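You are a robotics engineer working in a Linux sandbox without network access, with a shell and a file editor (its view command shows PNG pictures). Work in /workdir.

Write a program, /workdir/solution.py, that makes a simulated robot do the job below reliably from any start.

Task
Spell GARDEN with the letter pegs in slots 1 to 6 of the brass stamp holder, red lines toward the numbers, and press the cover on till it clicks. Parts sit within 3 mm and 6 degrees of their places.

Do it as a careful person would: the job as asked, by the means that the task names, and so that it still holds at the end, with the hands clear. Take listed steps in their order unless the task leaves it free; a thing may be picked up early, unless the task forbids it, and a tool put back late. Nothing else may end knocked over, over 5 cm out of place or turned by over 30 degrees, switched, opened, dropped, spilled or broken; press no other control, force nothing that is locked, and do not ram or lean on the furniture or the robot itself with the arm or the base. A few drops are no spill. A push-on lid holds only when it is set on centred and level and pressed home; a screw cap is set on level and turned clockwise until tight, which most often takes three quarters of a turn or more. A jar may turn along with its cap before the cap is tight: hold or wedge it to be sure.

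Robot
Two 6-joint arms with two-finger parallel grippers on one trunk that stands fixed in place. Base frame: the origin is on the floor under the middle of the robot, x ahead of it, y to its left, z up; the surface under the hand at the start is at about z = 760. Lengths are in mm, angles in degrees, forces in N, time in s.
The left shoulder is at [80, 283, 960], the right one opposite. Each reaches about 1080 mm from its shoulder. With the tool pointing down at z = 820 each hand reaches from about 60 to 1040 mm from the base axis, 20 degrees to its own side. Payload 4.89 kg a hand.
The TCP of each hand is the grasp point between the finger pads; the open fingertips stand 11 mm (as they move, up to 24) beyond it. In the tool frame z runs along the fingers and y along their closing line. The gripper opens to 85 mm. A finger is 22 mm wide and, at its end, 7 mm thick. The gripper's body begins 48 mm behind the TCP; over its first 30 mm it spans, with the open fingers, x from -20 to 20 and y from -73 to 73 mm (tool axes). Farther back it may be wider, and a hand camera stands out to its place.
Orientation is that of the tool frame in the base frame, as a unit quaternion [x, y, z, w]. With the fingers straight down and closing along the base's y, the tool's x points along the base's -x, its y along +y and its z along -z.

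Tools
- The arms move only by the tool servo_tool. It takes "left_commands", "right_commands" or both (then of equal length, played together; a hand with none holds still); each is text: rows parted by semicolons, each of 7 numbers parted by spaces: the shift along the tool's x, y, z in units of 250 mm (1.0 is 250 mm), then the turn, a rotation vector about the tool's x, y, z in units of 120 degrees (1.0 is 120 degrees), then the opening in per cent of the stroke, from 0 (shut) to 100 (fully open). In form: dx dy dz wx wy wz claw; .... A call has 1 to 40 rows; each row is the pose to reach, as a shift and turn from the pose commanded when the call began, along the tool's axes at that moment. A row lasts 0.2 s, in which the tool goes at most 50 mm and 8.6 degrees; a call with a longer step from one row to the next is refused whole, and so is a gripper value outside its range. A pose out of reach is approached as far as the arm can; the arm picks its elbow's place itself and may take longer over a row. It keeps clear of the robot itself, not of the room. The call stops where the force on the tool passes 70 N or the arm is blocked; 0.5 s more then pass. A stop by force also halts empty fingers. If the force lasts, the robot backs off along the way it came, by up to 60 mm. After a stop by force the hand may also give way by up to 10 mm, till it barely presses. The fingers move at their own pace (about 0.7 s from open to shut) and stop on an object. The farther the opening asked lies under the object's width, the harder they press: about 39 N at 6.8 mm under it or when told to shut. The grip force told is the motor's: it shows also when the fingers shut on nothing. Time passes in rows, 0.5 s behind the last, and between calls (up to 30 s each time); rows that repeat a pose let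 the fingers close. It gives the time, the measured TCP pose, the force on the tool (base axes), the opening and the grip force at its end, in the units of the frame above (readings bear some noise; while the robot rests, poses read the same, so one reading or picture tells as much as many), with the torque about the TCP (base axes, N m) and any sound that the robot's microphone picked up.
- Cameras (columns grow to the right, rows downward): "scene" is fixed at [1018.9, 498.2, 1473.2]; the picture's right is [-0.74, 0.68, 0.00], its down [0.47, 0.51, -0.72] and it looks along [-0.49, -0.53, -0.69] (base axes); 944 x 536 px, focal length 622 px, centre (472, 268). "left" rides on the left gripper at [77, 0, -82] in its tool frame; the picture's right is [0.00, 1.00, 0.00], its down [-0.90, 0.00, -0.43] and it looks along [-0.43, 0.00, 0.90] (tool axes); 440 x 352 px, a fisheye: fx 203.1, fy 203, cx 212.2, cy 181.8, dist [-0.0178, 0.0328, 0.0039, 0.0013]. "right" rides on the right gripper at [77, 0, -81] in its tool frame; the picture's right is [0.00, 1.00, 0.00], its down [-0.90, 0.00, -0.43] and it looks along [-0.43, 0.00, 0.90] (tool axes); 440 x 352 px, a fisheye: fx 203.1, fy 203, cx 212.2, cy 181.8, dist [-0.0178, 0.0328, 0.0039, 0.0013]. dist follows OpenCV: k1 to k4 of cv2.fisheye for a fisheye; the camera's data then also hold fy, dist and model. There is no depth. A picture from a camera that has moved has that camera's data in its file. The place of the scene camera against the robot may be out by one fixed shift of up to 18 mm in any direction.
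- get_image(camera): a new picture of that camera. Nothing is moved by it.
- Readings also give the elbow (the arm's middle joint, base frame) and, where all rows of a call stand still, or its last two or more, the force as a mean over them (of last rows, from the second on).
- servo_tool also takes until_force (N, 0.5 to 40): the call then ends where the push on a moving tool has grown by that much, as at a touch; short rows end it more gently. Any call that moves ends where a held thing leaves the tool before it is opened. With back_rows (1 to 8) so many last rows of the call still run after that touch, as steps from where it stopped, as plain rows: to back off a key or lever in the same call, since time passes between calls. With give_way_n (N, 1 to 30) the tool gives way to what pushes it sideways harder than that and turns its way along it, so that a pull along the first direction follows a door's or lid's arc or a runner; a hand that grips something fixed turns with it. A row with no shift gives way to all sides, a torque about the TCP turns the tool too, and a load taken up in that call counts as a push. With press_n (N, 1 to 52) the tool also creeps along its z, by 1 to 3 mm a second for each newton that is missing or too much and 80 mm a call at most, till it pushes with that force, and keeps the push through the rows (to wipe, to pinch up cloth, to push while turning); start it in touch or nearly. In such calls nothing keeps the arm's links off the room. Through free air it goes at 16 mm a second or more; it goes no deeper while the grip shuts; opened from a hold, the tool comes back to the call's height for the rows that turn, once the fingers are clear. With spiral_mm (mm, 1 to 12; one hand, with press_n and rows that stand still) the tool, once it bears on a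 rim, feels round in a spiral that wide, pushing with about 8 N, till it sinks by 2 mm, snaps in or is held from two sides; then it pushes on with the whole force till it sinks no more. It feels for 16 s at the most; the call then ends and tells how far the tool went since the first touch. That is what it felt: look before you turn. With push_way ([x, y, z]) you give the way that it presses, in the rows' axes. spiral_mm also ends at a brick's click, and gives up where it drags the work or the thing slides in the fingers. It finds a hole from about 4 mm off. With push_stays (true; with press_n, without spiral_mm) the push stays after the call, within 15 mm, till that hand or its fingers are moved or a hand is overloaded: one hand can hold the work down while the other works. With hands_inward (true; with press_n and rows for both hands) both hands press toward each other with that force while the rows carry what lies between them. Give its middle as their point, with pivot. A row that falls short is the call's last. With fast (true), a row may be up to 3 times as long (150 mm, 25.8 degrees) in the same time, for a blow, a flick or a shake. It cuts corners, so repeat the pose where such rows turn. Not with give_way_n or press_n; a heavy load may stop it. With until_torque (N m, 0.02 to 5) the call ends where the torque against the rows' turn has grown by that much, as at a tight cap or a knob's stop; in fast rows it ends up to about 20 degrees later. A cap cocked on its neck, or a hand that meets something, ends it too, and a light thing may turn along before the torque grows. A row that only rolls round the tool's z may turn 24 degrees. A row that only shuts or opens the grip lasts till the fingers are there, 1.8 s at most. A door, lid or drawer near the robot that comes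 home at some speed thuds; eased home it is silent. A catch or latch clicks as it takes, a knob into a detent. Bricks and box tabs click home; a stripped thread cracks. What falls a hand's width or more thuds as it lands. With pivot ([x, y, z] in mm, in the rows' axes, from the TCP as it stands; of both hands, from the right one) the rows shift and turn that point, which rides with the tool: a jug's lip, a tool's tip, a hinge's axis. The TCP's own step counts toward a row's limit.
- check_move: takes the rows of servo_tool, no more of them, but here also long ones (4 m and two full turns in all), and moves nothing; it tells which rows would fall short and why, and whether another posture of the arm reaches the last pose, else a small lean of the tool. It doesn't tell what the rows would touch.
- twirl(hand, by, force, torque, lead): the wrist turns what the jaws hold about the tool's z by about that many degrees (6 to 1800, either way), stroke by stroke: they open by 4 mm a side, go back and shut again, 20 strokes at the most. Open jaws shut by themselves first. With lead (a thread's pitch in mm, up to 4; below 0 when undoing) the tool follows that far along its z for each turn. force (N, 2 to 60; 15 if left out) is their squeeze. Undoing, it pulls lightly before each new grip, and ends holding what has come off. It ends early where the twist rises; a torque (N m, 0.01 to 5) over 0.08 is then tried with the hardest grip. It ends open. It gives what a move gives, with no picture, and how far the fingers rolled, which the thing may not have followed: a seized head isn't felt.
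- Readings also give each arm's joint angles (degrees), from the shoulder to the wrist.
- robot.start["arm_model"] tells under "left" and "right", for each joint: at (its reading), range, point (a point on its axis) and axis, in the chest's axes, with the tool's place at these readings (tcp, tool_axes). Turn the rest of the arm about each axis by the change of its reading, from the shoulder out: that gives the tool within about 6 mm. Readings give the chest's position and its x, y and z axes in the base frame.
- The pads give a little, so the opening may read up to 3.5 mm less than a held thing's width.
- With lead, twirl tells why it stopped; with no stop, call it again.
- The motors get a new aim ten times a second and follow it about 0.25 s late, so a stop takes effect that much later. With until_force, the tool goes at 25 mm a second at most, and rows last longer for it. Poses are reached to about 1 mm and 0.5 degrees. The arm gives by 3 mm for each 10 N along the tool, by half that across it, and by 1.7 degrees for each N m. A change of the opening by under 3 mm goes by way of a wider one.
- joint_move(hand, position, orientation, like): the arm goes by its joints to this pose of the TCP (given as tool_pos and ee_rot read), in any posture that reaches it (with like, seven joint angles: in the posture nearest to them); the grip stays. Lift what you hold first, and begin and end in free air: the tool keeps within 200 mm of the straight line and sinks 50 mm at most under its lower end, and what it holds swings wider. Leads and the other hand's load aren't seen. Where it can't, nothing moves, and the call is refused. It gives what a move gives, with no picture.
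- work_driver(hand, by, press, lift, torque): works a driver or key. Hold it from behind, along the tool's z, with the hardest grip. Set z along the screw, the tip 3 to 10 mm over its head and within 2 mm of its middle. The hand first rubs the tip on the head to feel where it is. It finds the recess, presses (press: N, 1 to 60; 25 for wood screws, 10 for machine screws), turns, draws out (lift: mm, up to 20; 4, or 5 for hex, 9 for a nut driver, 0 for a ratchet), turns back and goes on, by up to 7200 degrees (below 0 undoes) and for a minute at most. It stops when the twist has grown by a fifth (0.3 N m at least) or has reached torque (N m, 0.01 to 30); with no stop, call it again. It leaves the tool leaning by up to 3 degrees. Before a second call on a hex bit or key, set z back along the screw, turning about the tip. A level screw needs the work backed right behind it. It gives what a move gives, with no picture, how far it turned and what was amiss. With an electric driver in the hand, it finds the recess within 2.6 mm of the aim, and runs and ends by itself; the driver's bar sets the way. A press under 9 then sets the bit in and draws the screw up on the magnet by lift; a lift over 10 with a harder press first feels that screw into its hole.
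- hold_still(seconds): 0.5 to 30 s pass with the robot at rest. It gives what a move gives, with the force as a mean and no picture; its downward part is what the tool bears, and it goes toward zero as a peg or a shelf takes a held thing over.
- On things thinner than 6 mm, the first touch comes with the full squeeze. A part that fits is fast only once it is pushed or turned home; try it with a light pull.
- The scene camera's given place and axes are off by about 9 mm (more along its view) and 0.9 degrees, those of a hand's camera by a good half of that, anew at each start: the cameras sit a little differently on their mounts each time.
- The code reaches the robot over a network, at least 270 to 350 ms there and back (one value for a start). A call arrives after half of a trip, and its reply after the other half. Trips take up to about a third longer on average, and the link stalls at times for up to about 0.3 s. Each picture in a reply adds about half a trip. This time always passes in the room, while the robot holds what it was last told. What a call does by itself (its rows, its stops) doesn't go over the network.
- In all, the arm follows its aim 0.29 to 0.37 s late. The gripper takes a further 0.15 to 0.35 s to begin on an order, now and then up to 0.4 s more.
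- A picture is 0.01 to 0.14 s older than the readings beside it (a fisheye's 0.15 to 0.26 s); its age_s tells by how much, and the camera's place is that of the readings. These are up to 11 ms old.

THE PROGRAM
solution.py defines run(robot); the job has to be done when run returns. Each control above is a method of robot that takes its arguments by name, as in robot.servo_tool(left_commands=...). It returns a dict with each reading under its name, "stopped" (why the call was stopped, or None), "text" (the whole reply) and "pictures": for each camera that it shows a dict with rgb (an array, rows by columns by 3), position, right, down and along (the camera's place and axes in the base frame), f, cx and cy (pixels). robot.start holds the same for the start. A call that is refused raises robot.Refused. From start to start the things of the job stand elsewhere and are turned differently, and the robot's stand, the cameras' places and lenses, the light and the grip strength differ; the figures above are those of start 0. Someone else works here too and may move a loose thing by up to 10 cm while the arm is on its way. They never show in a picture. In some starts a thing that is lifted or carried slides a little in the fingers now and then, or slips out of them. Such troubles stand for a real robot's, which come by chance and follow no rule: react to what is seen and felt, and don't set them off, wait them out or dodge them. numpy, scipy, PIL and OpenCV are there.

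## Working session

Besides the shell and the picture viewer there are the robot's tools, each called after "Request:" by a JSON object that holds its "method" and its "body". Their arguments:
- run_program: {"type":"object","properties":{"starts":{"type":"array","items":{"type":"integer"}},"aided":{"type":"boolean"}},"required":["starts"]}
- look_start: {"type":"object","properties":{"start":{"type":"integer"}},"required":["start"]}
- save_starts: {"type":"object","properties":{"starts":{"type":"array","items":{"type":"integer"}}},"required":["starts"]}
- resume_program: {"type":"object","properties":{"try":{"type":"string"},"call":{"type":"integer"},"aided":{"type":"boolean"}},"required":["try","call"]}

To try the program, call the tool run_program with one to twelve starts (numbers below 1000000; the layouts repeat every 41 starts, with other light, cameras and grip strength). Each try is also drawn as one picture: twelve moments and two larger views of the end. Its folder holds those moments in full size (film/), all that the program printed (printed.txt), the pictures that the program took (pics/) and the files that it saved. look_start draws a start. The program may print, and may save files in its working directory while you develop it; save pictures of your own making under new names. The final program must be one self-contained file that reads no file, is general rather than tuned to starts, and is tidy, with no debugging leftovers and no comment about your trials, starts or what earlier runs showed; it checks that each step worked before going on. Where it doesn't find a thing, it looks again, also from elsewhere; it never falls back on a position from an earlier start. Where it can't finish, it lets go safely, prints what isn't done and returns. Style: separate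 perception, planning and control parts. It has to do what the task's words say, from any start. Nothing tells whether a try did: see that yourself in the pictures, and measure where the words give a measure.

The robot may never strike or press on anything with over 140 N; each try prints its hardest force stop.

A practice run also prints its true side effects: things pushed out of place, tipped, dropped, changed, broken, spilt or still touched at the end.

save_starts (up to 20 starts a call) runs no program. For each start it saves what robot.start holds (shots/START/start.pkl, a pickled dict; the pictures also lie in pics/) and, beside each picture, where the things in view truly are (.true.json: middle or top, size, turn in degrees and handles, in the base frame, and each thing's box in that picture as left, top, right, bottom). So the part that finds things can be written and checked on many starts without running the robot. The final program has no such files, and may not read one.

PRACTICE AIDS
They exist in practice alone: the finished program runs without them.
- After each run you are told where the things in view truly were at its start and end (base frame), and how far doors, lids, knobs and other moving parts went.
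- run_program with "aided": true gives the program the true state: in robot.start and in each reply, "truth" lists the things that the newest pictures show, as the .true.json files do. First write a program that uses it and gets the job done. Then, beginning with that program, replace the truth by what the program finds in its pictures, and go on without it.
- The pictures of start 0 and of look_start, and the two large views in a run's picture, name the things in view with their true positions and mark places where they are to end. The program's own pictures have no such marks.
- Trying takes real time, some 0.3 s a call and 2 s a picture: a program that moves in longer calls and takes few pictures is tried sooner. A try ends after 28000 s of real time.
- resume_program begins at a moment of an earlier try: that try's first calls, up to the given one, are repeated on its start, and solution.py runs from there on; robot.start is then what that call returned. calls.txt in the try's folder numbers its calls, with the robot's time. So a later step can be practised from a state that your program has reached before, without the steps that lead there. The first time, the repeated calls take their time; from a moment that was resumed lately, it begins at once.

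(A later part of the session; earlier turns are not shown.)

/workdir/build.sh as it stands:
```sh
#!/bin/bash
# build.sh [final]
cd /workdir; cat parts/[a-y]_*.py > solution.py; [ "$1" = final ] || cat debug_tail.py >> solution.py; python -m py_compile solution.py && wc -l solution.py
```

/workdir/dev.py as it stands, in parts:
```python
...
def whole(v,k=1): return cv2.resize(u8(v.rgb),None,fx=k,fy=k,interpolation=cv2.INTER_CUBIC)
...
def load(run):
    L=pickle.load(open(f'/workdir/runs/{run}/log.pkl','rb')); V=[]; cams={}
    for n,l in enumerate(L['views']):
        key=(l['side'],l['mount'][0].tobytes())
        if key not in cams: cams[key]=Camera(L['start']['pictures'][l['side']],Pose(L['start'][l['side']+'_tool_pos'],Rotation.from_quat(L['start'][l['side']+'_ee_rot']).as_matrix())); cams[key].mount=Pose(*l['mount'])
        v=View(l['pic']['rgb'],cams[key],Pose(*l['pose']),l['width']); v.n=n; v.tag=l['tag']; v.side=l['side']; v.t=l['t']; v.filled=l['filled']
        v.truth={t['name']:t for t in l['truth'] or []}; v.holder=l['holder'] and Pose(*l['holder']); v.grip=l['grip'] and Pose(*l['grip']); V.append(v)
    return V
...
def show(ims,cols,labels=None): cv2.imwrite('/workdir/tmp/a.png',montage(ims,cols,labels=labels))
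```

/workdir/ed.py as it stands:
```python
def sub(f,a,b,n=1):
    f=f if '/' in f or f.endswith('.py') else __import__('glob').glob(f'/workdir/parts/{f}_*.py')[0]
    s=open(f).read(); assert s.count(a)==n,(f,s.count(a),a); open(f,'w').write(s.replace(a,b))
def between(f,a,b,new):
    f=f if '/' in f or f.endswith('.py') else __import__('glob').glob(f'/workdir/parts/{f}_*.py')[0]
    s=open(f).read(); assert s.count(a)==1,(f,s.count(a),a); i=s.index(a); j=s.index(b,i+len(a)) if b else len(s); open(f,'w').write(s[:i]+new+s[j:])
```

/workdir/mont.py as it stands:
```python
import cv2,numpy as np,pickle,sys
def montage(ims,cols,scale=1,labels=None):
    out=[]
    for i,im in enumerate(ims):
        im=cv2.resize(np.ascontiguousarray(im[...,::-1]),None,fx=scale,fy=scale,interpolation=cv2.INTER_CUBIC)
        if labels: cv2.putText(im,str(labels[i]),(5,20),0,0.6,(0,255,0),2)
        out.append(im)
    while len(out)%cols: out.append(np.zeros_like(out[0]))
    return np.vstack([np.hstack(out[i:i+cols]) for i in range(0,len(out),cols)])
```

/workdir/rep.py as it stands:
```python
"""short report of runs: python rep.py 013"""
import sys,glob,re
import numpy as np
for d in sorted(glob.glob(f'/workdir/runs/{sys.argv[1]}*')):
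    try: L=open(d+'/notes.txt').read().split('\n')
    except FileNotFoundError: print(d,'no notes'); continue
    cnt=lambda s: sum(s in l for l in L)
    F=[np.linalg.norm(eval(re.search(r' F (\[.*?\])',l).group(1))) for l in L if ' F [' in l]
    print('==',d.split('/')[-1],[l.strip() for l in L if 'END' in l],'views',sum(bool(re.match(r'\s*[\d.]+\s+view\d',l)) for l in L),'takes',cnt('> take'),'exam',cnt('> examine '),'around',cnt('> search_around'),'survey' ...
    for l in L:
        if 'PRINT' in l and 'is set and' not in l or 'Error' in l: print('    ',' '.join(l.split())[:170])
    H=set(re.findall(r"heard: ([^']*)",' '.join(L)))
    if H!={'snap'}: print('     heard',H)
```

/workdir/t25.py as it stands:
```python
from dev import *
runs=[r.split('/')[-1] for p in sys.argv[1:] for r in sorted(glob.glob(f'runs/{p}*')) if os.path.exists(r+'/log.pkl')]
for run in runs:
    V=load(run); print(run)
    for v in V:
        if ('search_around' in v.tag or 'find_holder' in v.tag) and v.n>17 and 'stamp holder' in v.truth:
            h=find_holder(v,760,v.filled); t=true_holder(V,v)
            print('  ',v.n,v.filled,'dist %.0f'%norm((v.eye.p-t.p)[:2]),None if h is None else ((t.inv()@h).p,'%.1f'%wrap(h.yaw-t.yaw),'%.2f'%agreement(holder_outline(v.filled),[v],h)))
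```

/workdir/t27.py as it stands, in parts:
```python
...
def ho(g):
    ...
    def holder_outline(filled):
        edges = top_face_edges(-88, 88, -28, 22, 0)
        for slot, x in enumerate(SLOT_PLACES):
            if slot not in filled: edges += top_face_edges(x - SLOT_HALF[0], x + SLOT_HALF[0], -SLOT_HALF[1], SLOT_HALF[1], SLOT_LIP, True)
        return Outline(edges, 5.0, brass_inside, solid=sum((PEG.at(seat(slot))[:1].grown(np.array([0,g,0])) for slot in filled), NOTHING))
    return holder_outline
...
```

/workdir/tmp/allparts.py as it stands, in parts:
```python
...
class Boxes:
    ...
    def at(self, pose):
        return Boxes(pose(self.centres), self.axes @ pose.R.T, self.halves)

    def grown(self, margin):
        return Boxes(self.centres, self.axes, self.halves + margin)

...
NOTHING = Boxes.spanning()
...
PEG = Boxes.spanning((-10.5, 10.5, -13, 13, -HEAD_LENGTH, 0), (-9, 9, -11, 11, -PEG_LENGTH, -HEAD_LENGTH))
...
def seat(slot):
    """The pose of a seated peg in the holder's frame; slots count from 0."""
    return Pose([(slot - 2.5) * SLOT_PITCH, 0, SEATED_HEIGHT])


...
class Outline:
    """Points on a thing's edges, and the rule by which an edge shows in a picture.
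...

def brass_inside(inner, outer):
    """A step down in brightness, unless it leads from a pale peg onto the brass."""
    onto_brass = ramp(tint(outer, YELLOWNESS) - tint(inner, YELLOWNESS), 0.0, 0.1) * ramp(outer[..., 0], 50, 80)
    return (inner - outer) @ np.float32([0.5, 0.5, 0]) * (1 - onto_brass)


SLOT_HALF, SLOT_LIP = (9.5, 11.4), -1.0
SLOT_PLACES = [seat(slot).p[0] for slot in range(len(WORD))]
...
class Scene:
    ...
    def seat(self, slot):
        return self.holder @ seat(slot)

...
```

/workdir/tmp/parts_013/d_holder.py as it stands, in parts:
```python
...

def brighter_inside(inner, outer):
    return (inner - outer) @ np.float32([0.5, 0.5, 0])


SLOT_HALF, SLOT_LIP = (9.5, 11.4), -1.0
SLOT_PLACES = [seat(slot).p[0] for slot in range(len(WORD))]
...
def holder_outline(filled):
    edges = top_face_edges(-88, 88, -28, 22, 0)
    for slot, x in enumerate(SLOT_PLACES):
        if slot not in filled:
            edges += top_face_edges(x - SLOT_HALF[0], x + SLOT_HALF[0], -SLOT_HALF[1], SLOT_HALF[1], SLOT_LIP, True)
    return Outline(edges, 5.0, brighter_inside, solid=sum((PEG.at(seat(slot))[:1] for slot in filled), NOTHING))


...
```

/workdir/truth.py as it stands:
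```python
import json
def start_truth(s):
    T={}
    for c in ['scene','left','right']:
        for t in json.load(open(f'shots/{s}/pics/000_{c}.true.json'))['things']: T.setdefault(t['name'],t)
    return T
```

View /workdir/tmp/a.png

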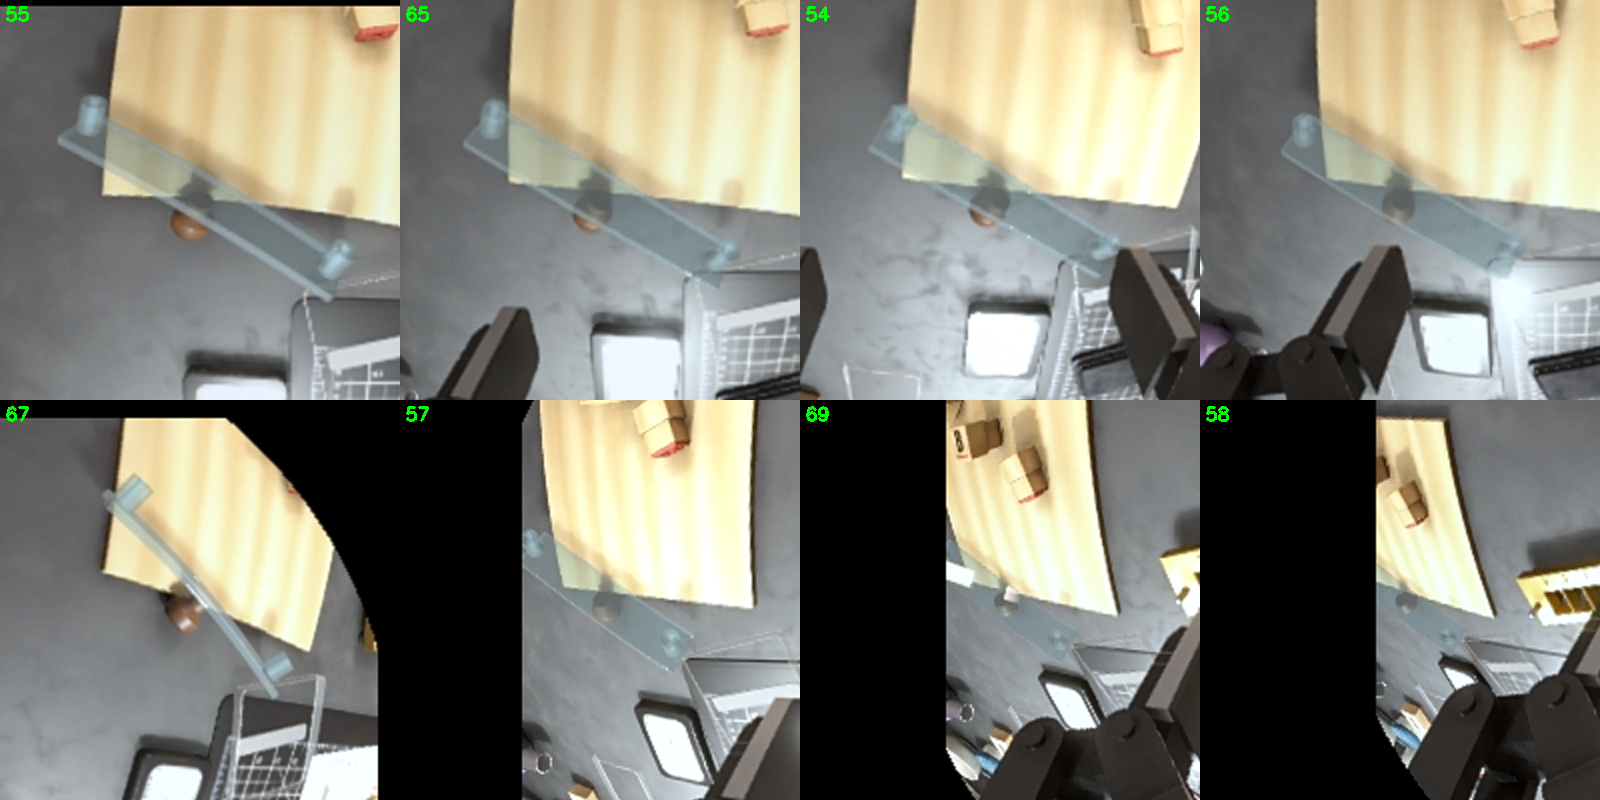

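```bash
cd /workdir && for s in 34 29; do echo == $s; grep -E "calibrate \[|TRUE stamp|< find_holder|END" runs/016_start$s/notes.txt | sed -E 's/ +/ /g' | cut -c1-120 | head -12; done; grep -h "< calibrate" runs/01[345]*/notes.txt | sed -E 's/.*> ([0-9.]+)\].*/\1/' | tr '\n' ' '
```

```text
== 34
 0.0 > calibrate [left]
 7.2 < find_holder <[669.95 148.08 780. ] yaw -82.9 z[0. 0. 1.]> cpu 0.3
 31.4 < calibrate [<[678.26 147.58 780.65] yaw -82.8 z[0. 0. 1.]> 0.75] cpu 0.2
 37.5 < find_holder <[671.14 148.8 780. ] yaw -82.9 z[0. 0. 1.]> cpu 0.3
 61.3 < calibrate [<[678.3 147.54 780.24] yaw -83.3 z[0. 0. 1.]> 0.86] cpu 0.2
 82.8 > calibrate [right]
 111.6 < calibrate [<[678.17 147.3 780.09] yaw -83.1 z[0. 0. 1.]> 0.75] cpu 0.2
 117.8 < find_holder <[682.85 143.01 780.24] yaw -83.9 z[0. 0. 1.]> cpu 0.3
 141.6 < calibrate [<[678.22 147.44 780.39] yaw -83.0 z[0. 0. 1.]> 0.81] cpu 0.2
 217.4 < find_holder <[676.25 145.25 780.39] yaw -83.2 z[0. 0. 1.]> cpu 0.3
 329.1 < find_holder <[672.33 142.64 780.39] yaw -83.3 z[0. 0. 1.]> cpu 0.3
 382.5 < find_holder <[678.25 99.82 780.39] yaw -83.5 z[0. 0. 1.]> cpu 0.3
== 29
 0.0 > calibrate [left]
 5.4 < find_holder <[661.2 6.5 780. ] yaw -77.4 z[0. 0. 1.]> cpu 0.3
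 29.5 < calibrate [<[670.7 4.02 780.03] yaw -76.8 z[0. 0. 1.]> 0.64] cpu 0.2
 35.6 < find_holder <[661.21 6.38 780. ] yaw -77.4 z[0. 0. 1.]> cpu 0.3
 58.9 < calibrate [<[671.02 4.08 780.17] yaw -77.1 z[0. 0. 1.]> 0.65] cpu 0.2
 65.3 < find_holder <[660.95 6.78 780. ] yaw -77.4 z[0. 0. 1.]> cpu 0.2
 88.1 < calibrate [<[670.86 4.07 779.75] yaw -77.7 z[0. 0. 1.]> 0.74] cpu 0.2
 109.1 > calibrate [right]
 136.7 < calibrate [<[670.96 4.11 779.74] yaw -76.8 z[0. 0. 1.]> 0.75] cpu 0.2
 142.7 < find_holder <[666.64 1.34 779.75] yaw -77.6 z[0. 0. 1.]> cpu 0.3
 165.8 < calibrate [<[670.64 4.06 780.01] yaw -77.6 z[0. 0. 1.]> 0.76] cpu 0.1
 234.8 < find_holder <[670.07 3.55 780.01] yaw -77.7 z[0. 0. 1.]> cpu 0.3
0.97 0.97 0.92 0.89 0.94 0.93 0.90 0.93 0.93 0.92 0.87 0.88 0.80 0.73 0.81 0.86 0.76 
```

```bash
cd /workdir && python - <<'E'
from ed import *
between('d','def brass_inside','SLOT_HALF, SLOT_LIP','''def brighter_inside(inner, outer):
    return (inner - outer) @ np.float32([0.5, 0.5, 0])


''')
sub('d','brass_inside','brighter_inside',2)
E
sed -i 's/brass_inside/brighter_inside/' t27.py; echo "A.holder_outline=ho(6.); test('grown6')" >> t27.py; python t27.py 013 014 | grep -v "start13 5[01]"
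```

```text
  off 013_start36 51 sight_peg (0, 1, 2, 3, 4) [ 0.45 -1.06  2.7 ]
new 308 none 0 p50 [0.17 0.29 0.17] p95 [0.43 0.99 0.87] p99 [0.7  1.68 1.15] max [0.81 1.79 2.7 ]
  off 013_start36 51 sight_peg (0, 1, 2, 3, 4) [-3.64 -0.27  0.18]
grown4 308 none 0 p50 [0.17 0.28 0.17] p95 [0.44 0.95 0.86] p99 [0.7  1.67 1.15] max [3.64 1.79 1.23]
none 013_start36 51 sight_peg (0, 1, 2, 3, 4) [-3.63 -1.79  0.  ] 0.9 0.94
grown6 307 none 1 p50 [0.17 0.28 0.18] p95 [0.44 0.95 0.86] p99 [0.7  1.68 1.15] max [0.81 1.79 1.23]
```

```bash
cd /workdir && python - <<'E'
from ed import *
sub('d','''    return Outline(edges, 5.0, brighter_inside, solid=sum((PEG.at(seat(slot))[:1] for slot in filled), NOTHING))''','''    heads = sum((PEG.at(seat(slot))[:1] for slot in filled), NOTHING)
    return Outline(edges, 5.0, brighter_inside, solid=heads.grown(np.array([0, 6, 0])))''')
E
./build.sh; df -h /workdir | tail -1; du -sh runs/*/ | tail -8; python t25.py 014 013 | grep -v "^01" | awk '{print}' | cut -c1-100 | tail -22
```

```text
1957 solution.py
/dev/vda        252G  2.3G   79G   3% /
1.9M	runs/013_start22/
32M	runs/013_start36/
81M	runs/014_start11/
70M	runs/014_start9/
56M	runs/015_start26/
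101M	runs/015_start29/
99M	runs/016_start29/
52M	runs/016_start34/
   70 (0, 1, 2, 3) dist 277 None
   71 (0, 1, 2, 3) dist 347 None
   85 (0, 1, 2, 3, 4) dist 120 (array([-0.  , -0.89,  0.  ]), '-0.1', '0.93')
   86 (0, 1, 2, 3, 4) dist 75 (array([-0.01,  0.16,  0.  ]), '-0.2', '0.98')
   87 (0, 1, 2, 3, 4) dist 62 (array([-0.17, -0.01,  0.  ]), '0.0', '0.99')
   97 (0, 1, 2, 3, 4, 5) dist 78 (array([ 0.21, -0.82,  0.  ]), '0.0', '0.98')
   23 () dist 156 (array([-1.97, -0.14,  0.  ]), '0.0', '0.72')
   24 () dist 20 (array([-0.04,  0.12,  0.  ]), '-0.0', '0.94')
   25 () dist 146 (array([0.1 , 0.55, 0.  ]), '-0.0', '0.85')
   32 (0,) dist 134 (array([-1.08, -0.45,  0.  ]), '-0.1', '0.76')
   33 (0,) dist 9 (array([0.37, 0.32, 0.  ]), '-0.1', '0.84')
   34 (0,) dist 128 (array([0.05, 0.88, 0.  ]), '-0.2', '0.79')
   45 (0, 1) dist 113 (array([-0.67, -0.09,  0.  ]), '-0.2', '0.92')
   46 (0, 1) dist 27 (array([0.31, 0.48, 0.  ]), '-0.1', '1.00')
   47 (0, 1) dist 113 (array([0.37, 0.6 , 0.  ]), '-0.1', '0.97')
   70 (0, 1, 2, 3) dist 224 (array([1.44, 1.59, 0.  ]), '-0.4', '1.00')
   71 (0, 1, 2, 3) dist 275 None
   72 (0, 1, 2, 3) dist 339 None
   72 (0, 1, 2, 3, 4, 5) dist 78 (array([ 0.78, -0.83,  0.  ]), '-0.8', '0.95')
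   46 (0, 1, 2, 3, 4) dist 236 (array([ 1.68, -1.11,  0.  ]), '0.8', '0.96')
   47 (0, 1, 2, 3, 4) dist 149 None
   48 (0, 1, 2, 3, 4) dist 146 (array([ 0.65, -1.01,  0.  ]), '0.7', '0.93')
```

Request:
{"method": "run_program", "body": {"starts": [43,45,46,47,49,51,53,55], "aided": true}}

```text
start 43: the program ran to its end; ended at 549 s after 221 calls; force stops 0; side effects: none; picture: runs/017_start43/film.png
truly, at the start (base frame, mm): stamp holder middle [657.0, 85.0, 777.0], turned -73.0 degrees; letter g peg middle [726.0, 341.0, 786.0], turned 7.0 degrees; letter a peg middle [540.0, 309.0, 786.0], turned -144.0 degrees; letter r peg middle [539.0, -29.0, 778.0], turned 25.0 degrees; letter d peg middle [548.0, 250.0, 786.0], turned -51.0 degrees; letter e peg middle [698.0, 174.0, 773.0], turned -171.0 degrees; letter n peg middle [569.0, -251.0, 786.0], turned 83.0 degrees; clear cover middle [694.0, -251.0, 789.0], turned -32.0 degrees; letter t peg middle [626.0, 370.0, 786.0], turned -14.0 degrees; letter b peg middle [553.0, -155.0, 786.0], turned 83.0 degrees; letter s peg middle [683.0, 328.0, 786.0], turned 167.0 degrees; first letter board middle [626.0, 338.0, 764.0], turned -98.0 degrees; second letter board middle [607.0, -165.0, 764.0], turned -100.0 degrees; square acrylic block middle [802.0, -72.0, 770.0], turned -77.0 degrees; long lettering stamp middle [802.0, -72.0, 764.0], turned 103.0 degrees; ink pad lid middle [864.0, -178.0, 766.0], turned -4.0 degrees
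truly, at the end (base frame, mm): stamp holder middle [656.0, 85.0, 777.0], turned -73.0 degrees; letter g peg middle [642.0, 139.0, 779.0], turned -72.0 degrees; letter a peg middle [649.0, 117.0, 779.0], turned -72.0 degrees; letter r peg middle [656.0, 96.0, 779.0], turned -73.0 degrees; letter d peg middle [662.0, 75.0, 779.0], turned -72.0 degrees; letter e peg middle [669.0, 54.0, 779.0], turned -72.0 degrees; letter n peg middle [675.0, 33.0, 779.0], turned -73.0 degrees; clear cover middle [659.0, 86.0, 805.0], turned -73.0 degrees; letter t peg middle [626.0, 370.0, 786.0], turned -14.0 degrees; first letter board middle [626.0, 338.0, 764.0], turned -98.0 degrees; letter s peg middle [683.0, 328.0, 786.0], turned 167.0 degrees; white tag middle [790.0, -510.0, 760.0], turned -96.0 degrees; letter b peg middle [553.0, -155.0, 786.0], turned 83.0 degrees; second letter board middle [607.0, -165.0, 764.0], turned -100.0 degrees
truly, parts that move: heat tool switch slides from 0 (shut) to 12 (open) mm: 0 at the start, 0 to 0 on the way, 0 at the end
set_letter: the left hand lost what it held
set_letter: the right hand lost what it held
GARDEN is set and the cover has clicked on.

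start 45: the program ran to its end; ended at 416 s after 168 calls; force stops 0; side effects: none; picture: runs/017_start45/film.png
truly, at the start (base frame, mm): stamp holder middle [622.0, -52.0, 777.0], turned -32.0 degrees; letter g peg middle [526.0, 120.0, 786.0], turned 46.0 degrees; letter a peg middle [668.0, 111.0, 786.0], turned 120.0 degrees; letter r peg middle [745.0, -366.0, 778.0], turned 71.0 degrees; letter d peg middle [572.0, 197.0, 786.0], turned 54.0 degrees; letter e peg middle [634.0, 277.0, 786.0], turned 8.0 degrees; letter n peg middle [480.0, -233.0, 773.0], turned 91.0 degrees; clear cover middle [663.0, -282.0, 793.0], turned -70.0 degrees; letter b peg middle [575.0, -290.0, 786.0], turned 93.0 degrees; letter t peg middle [627.0, 212.0, 786.0], turned -26.0 degrees; second letter board middle [630.0, -290.0, 764.0], turned -90.0 degrees; letter s peg middle [675.0, 158.0, 786.0], turned 155.0 degrees; first letter board middle [621.0, 180.0, 764.0], turned -110.0 degrees; square acrylic block middle [802.0, -222.0, 770.0], turned -77.0 degrees; long lettering stamp middle [802.0, -222.0, 764.0], turned 103.0 degrees; ink pad lid middle [864.0, -328.0, 766.0], turned -4.0 degrees
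truly, at the end (base frame, mm): stamp holder middle [623.0, -52.0, 777.0], turned -32.0 degrees; letter g peg middle [578.0, -21.0, 779.0], turned -32.0 degrees; letter a peg middle [596.0, -32.0, 779.0], turned -32.0 degrees; letter r peg middle [615.0, -44.0, 779.0], turned -32.0 degrees; letter d peg middle [634.0, -55.0, 779.0], turned -32.0 degrees; letter e peg middle [652.0, -67.0, 779.0], turned -32.0 degrees; letter n peg middle [671.0, -79.0, 779.0], turned -33.0 degrees; clear cover middle [624.0, -50.0, 805.0], turned -32.0 degrees; letter b peg middle [575.0, -290.0, 786.0], turned 93.0 degrees; second letter board middle [630.0, -290.0, 764.0], turned -90.0 degrees; white tag middle [790.0, -660.0, 760.0], turned -96.0 degrees; letter t peg middle [627.0, 212.0, 786.0], turned -26.0 degrees; first letter board middle [621.0, 180.0, 764.0], turned -110.0 degrees
GARDEN is set and the cover has clicked on.

start 46: the program ran to its end; ended at 2805 s after 1119 calls; force stops 0; side effects: none; picture: runs/017_start46/film.png
truly, at the start (base frame, mm): stamp holder middle [626.0, 80.0, 777.0], turned -168.0 degrees; letter g peg middle [730.0, 366.0, 786.0], turned -154.0 degrees; letter a peg middle [629.0, 289.0, 786.0], turned 95.0 degrees; letter r peg middle [610.0, -156.0, 786.0], turned -142.0 degrees; letter d peg middle [508.0, 163.0, 773.0], turned 164.0 degrees; letter e peg middle [632.0, 381.0, 786.0], turned -5.0 degrees; letter n peg middle [523.0, -118.0, 786.0], turned 3.0 degrees; clear cover middle [643.0, -272.0, 789.0], turned 94.0 degrees; letter b peg middle [554.0, -212.0, 786.0], turned 106.0 degrees; second letter board middle [607.0, -200.0, 764.0], turned -77.0 degrees; letter t peg middle [625.0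, 339.0, 786.0], turned -11.0 degrees; letter s peg middle [685.0, 300.0, 786.0], turned 170.0 degrees; square acrylic block middle [802.0, -122.0, 770.0], turned -77.0 degrees; long lettering stamp middle [802.0, -122.0, 764.0], turned 103.0 degrees; first letter board middle [628.0, 307.0, 764.0], turned -95.0 degrees; ink pad lid middle [864.0, -228.0, 766.0], turned -4.0 degrees
truly, at the end (base frame, mm): stamp holder middle [626.0, 80.0, 777.0], turned -168.0 degrees; letter g peg middle [730.0, 366.0, 786.0], turned -154.0 degrees; letter a peg middle [659.0, 84.0, 779.0], turned -167.0 degrees; letter r peg middle [610.0, -156.0, 786.0], turned -142.0 degrees; letter d peg middle [599.0, 161.0, 778.0], turned 137.0 degrees; letter e peg middle [632.0, 381.0, 786.0], turned -5.0 degrees; letter n peg middle [523.0, -118.0, 786.0], turned 3.0 degrees; clear cover middle [643.0, -272.0, 789.0], turned 94.0 degrees; letter t peg middle [625.0, 339.0, 786.0], turned -11.0 degrees; first letter board middle [628.0, 307.0, 764.0], turned -95.0 degrees; letter s peg middle [685.0, 300.0, 786.0], turned 170.0 degrees; white tag middle [790.0, -560.0, 760.0], turned -96.0 degrees; letter b peg middle [554.0, -212.0, 786.0], turned 106.0 degrees; second letter board middle [607.0, -200.0, 764.0], turned -77.0 degrees
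truly, parts that move: heat tool switch slides from 0 (shut) to 12 (open) mm: 0 at the start, 0 to 0 on the way, 0 at the end
set_letter: the peg G is not to be seen
set_letter: the peg G is not to be seen
set_letter: the peg G is not to be seen
set_letter: the peg G is not to be seen
set_letter: the peg G is not to be seen
set_letter: the peg R is not to be seen
set_letter: the peg R is not to be seen
set_letter: the peg R is not to be seen
set_letter: the peg R is not to be seen
set_letter: the peg R is not to be seen
set_letter: the peg D is not to be seen
set_letter: the peg D is not to be seen
Not done: G is not in slot 1; R is not in slot 3; D is not in slot 4; E is not in slot 5; N is not in slot 6; the cover is not on

start 47: the program ran to its end; ended at 463 s after 185 calls; force stops 0; side effects: none; picture: runs/017_start47/film.png
truly, at the start (base frame, mm): stamp holder middle [677.0, -46.0, 777.0], turned 146.0 degrees; letter g peg middle [799.0, 290.0, 771.0], turned 7.0 degrees; letter a peg middle [757.0, 114.0, 778.0], turned -124.0 degrees; letter r peg middle [541.0, -173.0, 770.0], turned -179.0 degrees; letter d peg middle [663.0, 334.0, 786.0], turned 143.0 degrees; letter e peg middle [749.0, 307.0, 786.0], turned 102.0 degrees; letter n peg middle [712.0, -210.0, 786.0], turned 105.0 degrees; clear cover middle [755.0, -337.0, 789.0], turned -41.0 degrees; letter t peg middle [664.0, 293.0, 786.0], turned -1.0 degrees; letter b peg middle [624.0, -261.0, 786.0], turned 93.0 degrees; first letter board middle [672.0, 261.0, 764.0], turned -85.0 degrees; letter s peg middle [730.0, 265.0, 786.0], turned -180.0 degrees; second letter board middle [679.0, -261.0, 764.0], turned -90.0 degrees; square acrylic block middle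 [852.0, -172.0, 770.0], turned -77.0 degrees; long lettering stamp middle [852.0, -172.0, 764.0], turned 103.0 degrees; ink pad lid middle [914.0, -278.0, 766.0], turned -4.0 degrees
truly, at the end (base frame, mm): stamp holder middle [677.0, -46.0, 777.0], turned 146.0 degrees; letter g peg middle [721.0, -79.0, 779.0], turned 146.0 degrees; letter a peg middle [703.0, -67.0, 779.0], turned 146.0 degrees; letter r peg middle [684.0, -55.0, 779.0], turned 146.0 degrees; letter d peg middle [667.0, -42.0, 779.0], turned 146.0 degrees; letter e peg middle [648.0, -30.0, 779.0], turned 146.0 degrees; letter n peg middle [630.0, -18.0, 779.0], turned 146.0 degrees; clear cover middle [676.0, -49.0, 805.0], turned -34.0 degrees; letter t peg middle [664.0, 293.0, 786.0], turned -1.0 degrees; letter b peg middle [624.0, -261.0, 786.0], turned 93.0 degrees; first letter board middle [672.0, 261.0, 764.0], turned -85.0 degrees; second letter board middle [679.0, -261.0, 764.0], turned -90.0 degrees; letter s peg middle [730.0, 265.0, 786.0], turned -180.0 degrees; white tag middle [840.0, -610.0, 760.0], turned -96.0 degrees
GARDEN is set and the cover has clicked on.

start 49: the program ran to its end; ended at 569 s after 223 calls; force stops 0; side effects: none; picture: runs/017_start49/film.png
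truly, at the start (base frame, mm): stamp holder middle [631.0, 106.0, 777.0], turned 36.0 degrees; letter g peg middle [603.0, 475.0, 786.0], turned -48.0 degrees; letter a peg middle [582.0, 344.0, 786.0], turned 28.0 degrees; letter r peg middle [519.0, -181.0, 786.0], turned 71.0 degrees; letter d peg middle [547.0, 511.0, 773.0], turned -11.0 degrees; letter e peg middle [633.0, 288.0, 786.0], turned -37.0 degrees; letter n peg middle [587.0, -240.0, 770.0], turned -117.0 degrees; clear cover middle [698.0, -144.0, 789.0], turned 9.0 degrees; letter b peg middle [560.0, -98.0, 786.0], turned 92.0 degrees; second letter board middle [615.0, -99.0, 764.0], turned -91.0 degrees; letter t peg middle [607.0, 413.0, 786.0], turned -4.0 degrees; letter s peg middle [672.0, 382.0, 786.0], turned 177.0 degrees; first letter board middle [613.0, 382.0, 764.0], turned -88.0 degrees; square acrylic block middle [802.0, -22.0, 770.0], turned -77.0 degrees; long lettering stamp middle [802.0, -22.0, 764.0], turned 103.0 degrees; ink pad lid middle [864.0, -128.0, 766.0], turned -4.0 degrees
truly, at the end (base frame, mm): stamp holder middle [631.0, 106.0, 777.0], turned 36.0 degrees; letter g peg middle [584.0, 76.0, 779.0], turned 36.0 degrees; letter a peg middle [602.0, 89.0, 779.0], turned 36.0 degrees; letter r peg middle [620.0, 102.0, 779.0], turned 36.0 degrees; letter d peg middle [638.0, 115.0, 779.0], turned 36.0 degrees; letter e peg middle [655.0, 129.0, 779.0], turned 36.0 degrees; letter n peg middle [673.0, 141.0, 779.0], turned 36.0 degrees; clear cover middle [629.0, 109.0, 805.0], turned 36.0 degrees; letter t peg middle [607.0, 413.0, 786.0], turned -4.0 degrees; first letter board middle [613.0, 382.0, 764.0], turned -88.0 degrees; letter s peg middle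 [672.0, 382.0, 786.0], turned 177.0 degrees; white tag middle [790.0, -460.0, 760.0], turned -96.0 degrees
truly, parts that move: heat tool switch slides from 0 (shut) to 12 (open) mm: 0 at the start, 0 to 0 on the way, 0 at the end
set_letter: the left hand lost what it held
GARDEN is set and the cover has clicked on.

start 51: the program ran to its end; ended at 577 s after 232 calls; force stops 0; side effects: none; picture: runs/017_start51/film.png
truly, at the start (base frame, mm): stamp holder middle [667.0, -63.0, 777.0], turned -77.0 degrees; letter g peg middle [691.0, 66.0, 778.0], turned -84.0 degrees; letter a peg middle [655.0, 281.0, 786.0], turned -104.0 degrees; letter r peg middle [562.0, -146.0, 770.0], turned 81.0 degrees; letter d peg middle [744.0, 145.0, 778.0], turned 41.0 degrees; letter e peg middle [598.0, 329.0, 770.0], turned 129.0 degrees; letter n peg middle [483.0, -273.0, 773.0], turned -87.0 degrees; clear cover middle [702.0, -352.0, 789.0], turned -7.0 degrees; letter t peg middle [604.0, 201.0, 786.0], turned 10.0 degrees; first letter board middle [617.0, 171.0, 764.0], turned -74.0 degrees; letter s peg middle [673.0, 186.0, 786.0], turned -169.0 degrees; letter b peg middle [575.0, -290.0, 786.0], turned 93.0 degrees; second letter board middle [630.0, -290.0, 764.0], turned -90.0 degrees; square acrylic block middle [802.0, -222.0, 770.0], turned -77.0 degrees; long lettering stamp middle [802.0, -222.0, 764.0], turned 103.0 degrees; ink pad lid middle [864.0, -328.0, 766.0], turned -4.0 degrees
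truly, at the end (base frame, mm): stamp holder middle [667.0, -64.0, 777.0], turned -77.0 degrees; letter g peg middle [658.0, -10.0, 779.0], turned -77.0 degrees; letter a peg middle [663.0, -31.0, 779.0], turned -77.0 degrees; letter r peg middle [668.0, -52.0, 779.0], turned -77.0 degrees; letter d peg middle [673.0, -74.0, 779.0], turned -78.0 degrees; letter e peg middle [678.0, -95.0, 779.0], turned -77.0 degrees; letter n peg middle [683.0, -117.0, 779.0], turned -77.0 degrees; clear cover middle [670.0, -63.0, 805.0], turned -77.0 degrees; letter b peg middle [575.0, -290.0, 786.0], turned 93.0 degrees; second letter board middle [630.0, -290.0, 764.0], turned -90.0 degrees; white tag middle [790.0, -660.0, 760.0], turned -96.0 degrees; letter t peg middle [604.0, 201.0, 786.0], turned 10.0 degrees; letter s peg middle [673.0, 186.0, 786.0], turned -169.0 degrees; first letter board middle [617.0, 171.0, 764.0], turned -74.0 degrees
truly, parts that move: blocks drawer slides from 0 (shut) to 125 (open) mm: 0 at the start, 0 to 0 on the way, 0 at the end
set_letter: the left hand lost what it held
set_cover: the cover sits badly in the fingers
GARDEN is set and the cover has clicked on.

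start 53: the program ran to its end; ended at 414 s after 172 calls; force stops 0; side effects: none; picture: runs/017_start53/film.png
truly, at the start (base frame, mm): stamp holder middle [638.0, 167.0, 777.0], turned 25.0 degrees; letter g peg middle [561.0, 518.0, 773.0], turned -33.0 degrees; letter a peg middle [692.0, 328.0, 786.0], turned -95.0 degrees; letter r peg middle [521.0, -31.0, 786.0], turned 180.0 degrees; letter d peg middle [551.0, 291.0, 786.0], turned 81.0 degrees; letter e peg middle [621.0, 335.0, 786.0], turned 57.0 degrees; letter n peg middle [520.0, -152.0, 786.0], turned 34.0 degrees; clear cover middle [653.0, -188.0, 789.0], turned 103.0 degrees; letter b peg middle [563.0, -71.0, 786.0], turned 92.0 degrees; second letter board middle [618.0, -72.0, 764.0], turned -91.0 degrees; letter t peg middle [608.0, 401.0, 786.0], turned 0.0 degrees; letter s peg middle [674.0, 374.0, 786.0], turned -179.0 degrees; first letter board middle [617.0, 370.0, 764.0], turned -84.0 degrees; square acrylic block middle [802.0, -22.0, 770.0], turned -77.0 degrees; long lettering stamp middle [802.0, -22.0, 764.0], turned 103.0 degrees; ink pad lid middle [864.0, -128.0, 766.0], turned -4.0 degrees
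truly, at the end (base frame, mm): stamp holder middle [638.0, 167.0, 777.0], turned 25.0 degrees; letter g peg middle [587.0, 147.0, 779.0], turned 24.0 degrees; letter a peg middle [607.0, 156.0, 779.0], turned 25.0 degrees; letter r peg middle [627.0, 165.0, 779.0], turned 25.0 degrees; letter d peg middle [647.0, 174.0, 779.0], turned 24.0 degrees; letter e peg middle [667.0, 184.0, 779.0], turned 25.0 degrees; letter n peg middle [687.0, 192.0, 779.0], turned 24.0 degrees; clear cover middle [637.0, 170.0, 805.0], turned 24.0 degrees; letter t peg middle [608.0, 401.0, 786.0], turned 0.0 degrees; first letter board middle [617.0, 370.0, 764.0], turned -84.0 degrees; letter s peg middle [674.0, 374.0, 786.0], turned -179.0 degrees; white tag middle [790.0, -460.0, 760.0], turned -96.0 degrees; heat tool switch middle [910.0, -471.0, 820.0], slid to 0.0 (shut 0.0, open 12.0)
truly, parts that move: heat tool switch slides from 0 (shut) to 12 (open) mm: 0 at the start, 0 to 0 on the way, 0 at the end
GARDEN is set and the cover has clicked on.

start 55: the program ran to its end; ended at 470 s after 191 calls; force stops 0; side effects: none; picture: runs/017_start55/film.png
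truly, at the start (base frame, mm): stamp holder middle [636.0, -61.0, 777.0], turned -145.0 degrees; letter g peg middle [701.0, 45.0, 770.0], turned -93.0 degrees; letter a peg middle [552.0, 215.0, 786.0], turned 72.0 degrees; letter r peg middle [521.0, -229.0, 786.0], turned 163.0 degrees; letter d peg middle [664.0, 57.0, 778.0], turned 6.0 degrees; letter e peg middle [763.0, 201.0, 772.0], turned 0.0 degrees; letter n peg middle [519.0, -331.0, 786.0], turned -145.0 degrees; clear cover middle [650.0, -381.0, 789.0], turned 66.0 degrees; second letter board middle [590.0, -274.0, 764.0], turned -89.0 degrees; letter b peg middle [535.0, -275.0, 786.0], turned 94.0 degrees; square acrylic block middle [802.0, -222.0, 770.0], turned -77.0 degrees; long lettering stamp middle [802.0, -222.0, 764.0], turned 103.0 degrees; letter t peg middle [620.0, 216.0, 786.0], turned -3.0 degrees; letter s peg middle [684.0, 185.0, 786.0], turned 178.0 degrees; ink pad lid middle [864.0, -328.0, 766.0], turned -4.0 degrees; first letter board middle [626.0, 184.0, 764.0], turned -87.0 degrees
truly, at the end (base frame, mm): stamp holder middle [636.0, -61.0, 777.0], turned -145.0 degrees; letter g peg middle [683.0, -32.0, 779.0], turned -145.0 degrees; letter a peg middle [665.0, -45.0, 779.0], turned -144.0 degrees; letter r peg middle [647.0, -57.0, 779.0], turned -145.0 degrees; letter d peg middle [629.0, -70.0, 779.0], turned -144.0 degrees; letter e peg middle [611.0, -83.0, 779.0], turned -144.0 degrees; letter n peg middle [593.0, -96.0, 779.0], turned -146.0 degrees; clear cover middle [638.0, -64.0, 805.0], turned 35.0 degrees; letter b peg middle [535.0, -275.0, 786.0], turned 94.0 degrees; second letter board middle [590.0, -274.0, 764.0], turned -89.0 degrees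; white tag middle [790.0, -660.0, 760.0], turned -96.0 degrees; letter t peg middle [620.0, 216.0, 786.0], turned -3.0 degrees; first letter board middle [626.0, 184.0, 764.0], turned -87.0 degrees; letter s peg middle [684.0, 185.0, 786.0], turned 178.0 degrees
set_letter: the peg is not where it was
GARDEN is set and the cover has clicked on.
```

```bash
cd /workdir && python rep.py 017 | grep -v "not to be seen"; grep -E "calibrate \[|< find_pegs|   Peg\(|> examine |> survey" runs/017_start46/notes.txt | sed -E 's/ +/ /g' | cut -c1-130 | head -36; cat > t28.py <<'E'
from dev import *
V=load('017_start46'); W=[v for v in V if 'first_survey/overviews' in v.tag]
show([whole(v,1.1) for v in W[:8]],4,[v.n for v in W])
E
python t28.py
```

```text
== 017_start43 ['549.3  END real 538 cpu 32'] views 73 takes 12 exam 3 around 2 survey 0 spiral 0 maxF 8
     194.8 PRINT set_letter: the left hand lost what it held
     459.8 PRINT set_letter: the right hand lost what it held
== 017_start45 ['415.7  END real 440 cpu 29'] views 56 takes 8 exam 1 around 0 survey 0 spiral 2 maxF 4
== 017_start46 ['2804.9  END real 2421 cpu 500'] views 521 takes 2 exam 81 around 0 survey 24 spiral 0 maxF 1
     2804.9 PRINT Not done: G is not in slot 1; R is not in slot 3; D is not in slot 4; E is not in slot 5; N is not in slot 6; the cover is not on
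     heard set()
== 017_start47 ['463.2  END real 395 cpu 29'] views 62 takes 9 exam 3 around 0 survey 0 spiral 0 maxF 7
== 017_start49 ['568.4  END real 478 cpu 31'] views 73 takes 11 exam 5 around 1 survey 0 spiral 0 maxF 4
     228.8 PRINT set_letter: the left hand lost what it held
== 017_start51 ['576.8  END real 553 cpu 36'] views 77 takes 11 exam 5 around 1 survey 0 spiral 0 maxF 8
     383.8 PRINT set_letter: the left hand lost what it held
     521.2 PRINT set_cover: the cover sits badly in the fingers
== 017_start53 ['414.1  END real 380 cpu 29'] views 59 takes 8 exam 2 around 0 survey 0 spiral 0 maxF 18
== 017_start55 ['469.4  END real 403 cpu 32'] views 64 takes 9 exam 2 around 1 survey 0 spiral 0 maxF 7
     235.8 PRINT set_letter: the peg is not where it was
 0.0 > calibrate [left]
 29.5 < calibrate [<[626.91 77.02 780.08] yaw -166.6 z[0. 0. 1.]> 0.92] cpu 0.1
 50.1 > calibrate [right]
 77.7 < calibrate [<[626.84 76.98 780.96] yaw -167.5 z[0. 0. 1.]> 0.95] cpu 0.1
 92.6 < find_pegs [Peg(A mid [627.9 289.3 787.73] yaw 96.4 z[0. 0. 1.] like 0.87 ev 0.47)
 Peg(None mid [508.65 158.93 771.54] yaw -17.5 z[-0.3 -0.95 0.05] like 0.80 ev 1.03)] cpu 6.9
 92.6 > examine [Peg(None mid [508.65 158.93 771.54] yaw -17.5 z[-0.3 -0.95 0.05] like 0.80 ev 1.03)]
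 128.6 < find_pegs [Peg(None mid [508.2 162.66 772.07] yaw -13.2 z[-0.23 -0.97 -0.04] like 0.92 ev 1.41)] cpu 0.3
 156.9 > examine [Peg(None mid [599.19 160.82 780.41] yaw -43.3 z[0. 0. 1.] like 0.00 ev 0.00)]
 174.2 < find_pegs [Peg(D mid [599.16 160.83 778.87] yaw 138.4 z[0. 0. 1.] like 0.99 ev 1.99)] cpu 0.3
 174.2 > survey [{'left': [(700, -20), (560, 150), (850, 150), (700, 350), (560, 540), (780, 560)], 'right': [(560, -40), (850, -4
 213.7 < find_pegs [Peg(B mid [ 554.27 -212.09 786.11] yaw 101.7 z[0. 0. 1.] like 0.93 ev 0.51)] cpu 7.5
 213.7 > examine [Peg(B mid [ 554.27 -212.09 786.11] yaw 101.7 z[0. 0. 1.] like 0.93 ev 0.51)]
 247.2 < find_pegs [Peg(B mid [ 553.87 -211.72 786.85] yaw 106.4 z[0. 0. 1.] like 0.98 ev 1.05)] cpu 0.3
 247.2 > survey [{'left': [(805, 60), (615, 60), (615, 250), (805, 250), (805, 440), (615, 440)], 'right': [(805, -130), (615, -13
 285.5 < find_pegs [Peg(None mid [ 554.45 -211.5 788.35] yaw 102.2 z[0. 0. 1.] like 0.92 ev 0.49)
 Peg(A mid [628.42 289.32 786.89] yaw 97.2 z[0. 0. 1.] like 0.88 ev 0.48)
 Peg(None mid [639.91 76.1 790.36] yaw 12.2 z[-0.82 -0.09 0.56] like 0.70 ev 0.81)] cpu 8.1
 285.5 > examine [Peg(None mid [639.91 76.1 790.36] yaw 12.2 z[-0.82 -0.09 0.56] like 0.70 ev 0.81)]
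 321.6 < find_pegs [] cpu 1.0
 321.6 > examine [Peg(A mid [628.42 289.32 786.89] yaw 97.2 z[0. 0. 1.] like 0.88 ev 0.48)]
 337.5 < find_pegs [Peg(A mid [629.16 288.33 786.63] yaw 96.7 z[0. 0. 1.] like 0.98 ev 1.15)
 Peg(S mid [685.55 300.98 786.21] yaw 171.2 z[0. 0. 1.] like 0.99 ev 1.41)
 Peg(T mid [624.16 338.92 786.38] yaw -9.0 z[0. 0. 1.] like 0.99 ev 1.03)] cpu 0.7
 337.5 > examine [Peg(B mid [ 554.45 -211.5 788.35] yaw 102.2 z[0. 0. 1.] like 0.92 ev 0.49)]
 355.7 < find_pegs [Peg(B mid [ 553.99 -211.74 786.93] yaw 106.6 z[0. 0. 1.] like 0.99 ev 1.13)] cpu 0.3
 355.7 > examine [Peg(T mid [624.16 338.92 786.38] yaw -9.0 z[0. 0. 1.] like 0.99 ev 1.03)]
 373.1 < find_pegs [Peg(T mid [625.34 338.78 786.84] yaw -8.8 z[0. 0. 1.] like 0.99 ev 1.09)
 Peg(E mid [631.31 380.72 786.53] yaw -3.8 z[0. 0. 1.] like 0.99 ev 1.32)
 Peg(A mid [630.22 288.59 787.37] yaw 97.3 z[0. 0. 1.] like 0.98 ev 1.21)] cpu 0.7
 373.1 > examine [Peg(A mid [630.22 288.59 787.37] yaw 97.3 z[0. 0. 1.] like 0.98 ev 1.21)]
 388.5 < find_pegs [Peg(A mid [629.01 288.39 787. ] yaw 96.7 z[0. 0. 1.] like 0.99 ev 1.17)
 Peg(S mid [685.35 300.86 786.48] yaw 171.1 z[0. 0. 1.] like 0.99 ev 1.38)
 Peg(T mid [624.06 338.87 786.66] yaw -9.3 z[0. 0. 1.] like 0.99 ev 0.98)] cpu 0.7
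 388.5 > examine [Peg(S mid [685.35 300.86 786.48] yaw 171.1 z[0. 0. 1.] like 0.99 ev 1.38)]
 403.9 < find_pegs [Peg(T mid [624.53 337.37 786.71] yaw -8.8 z[0. 0. 1.] like 0.99 ev 1.24)
```

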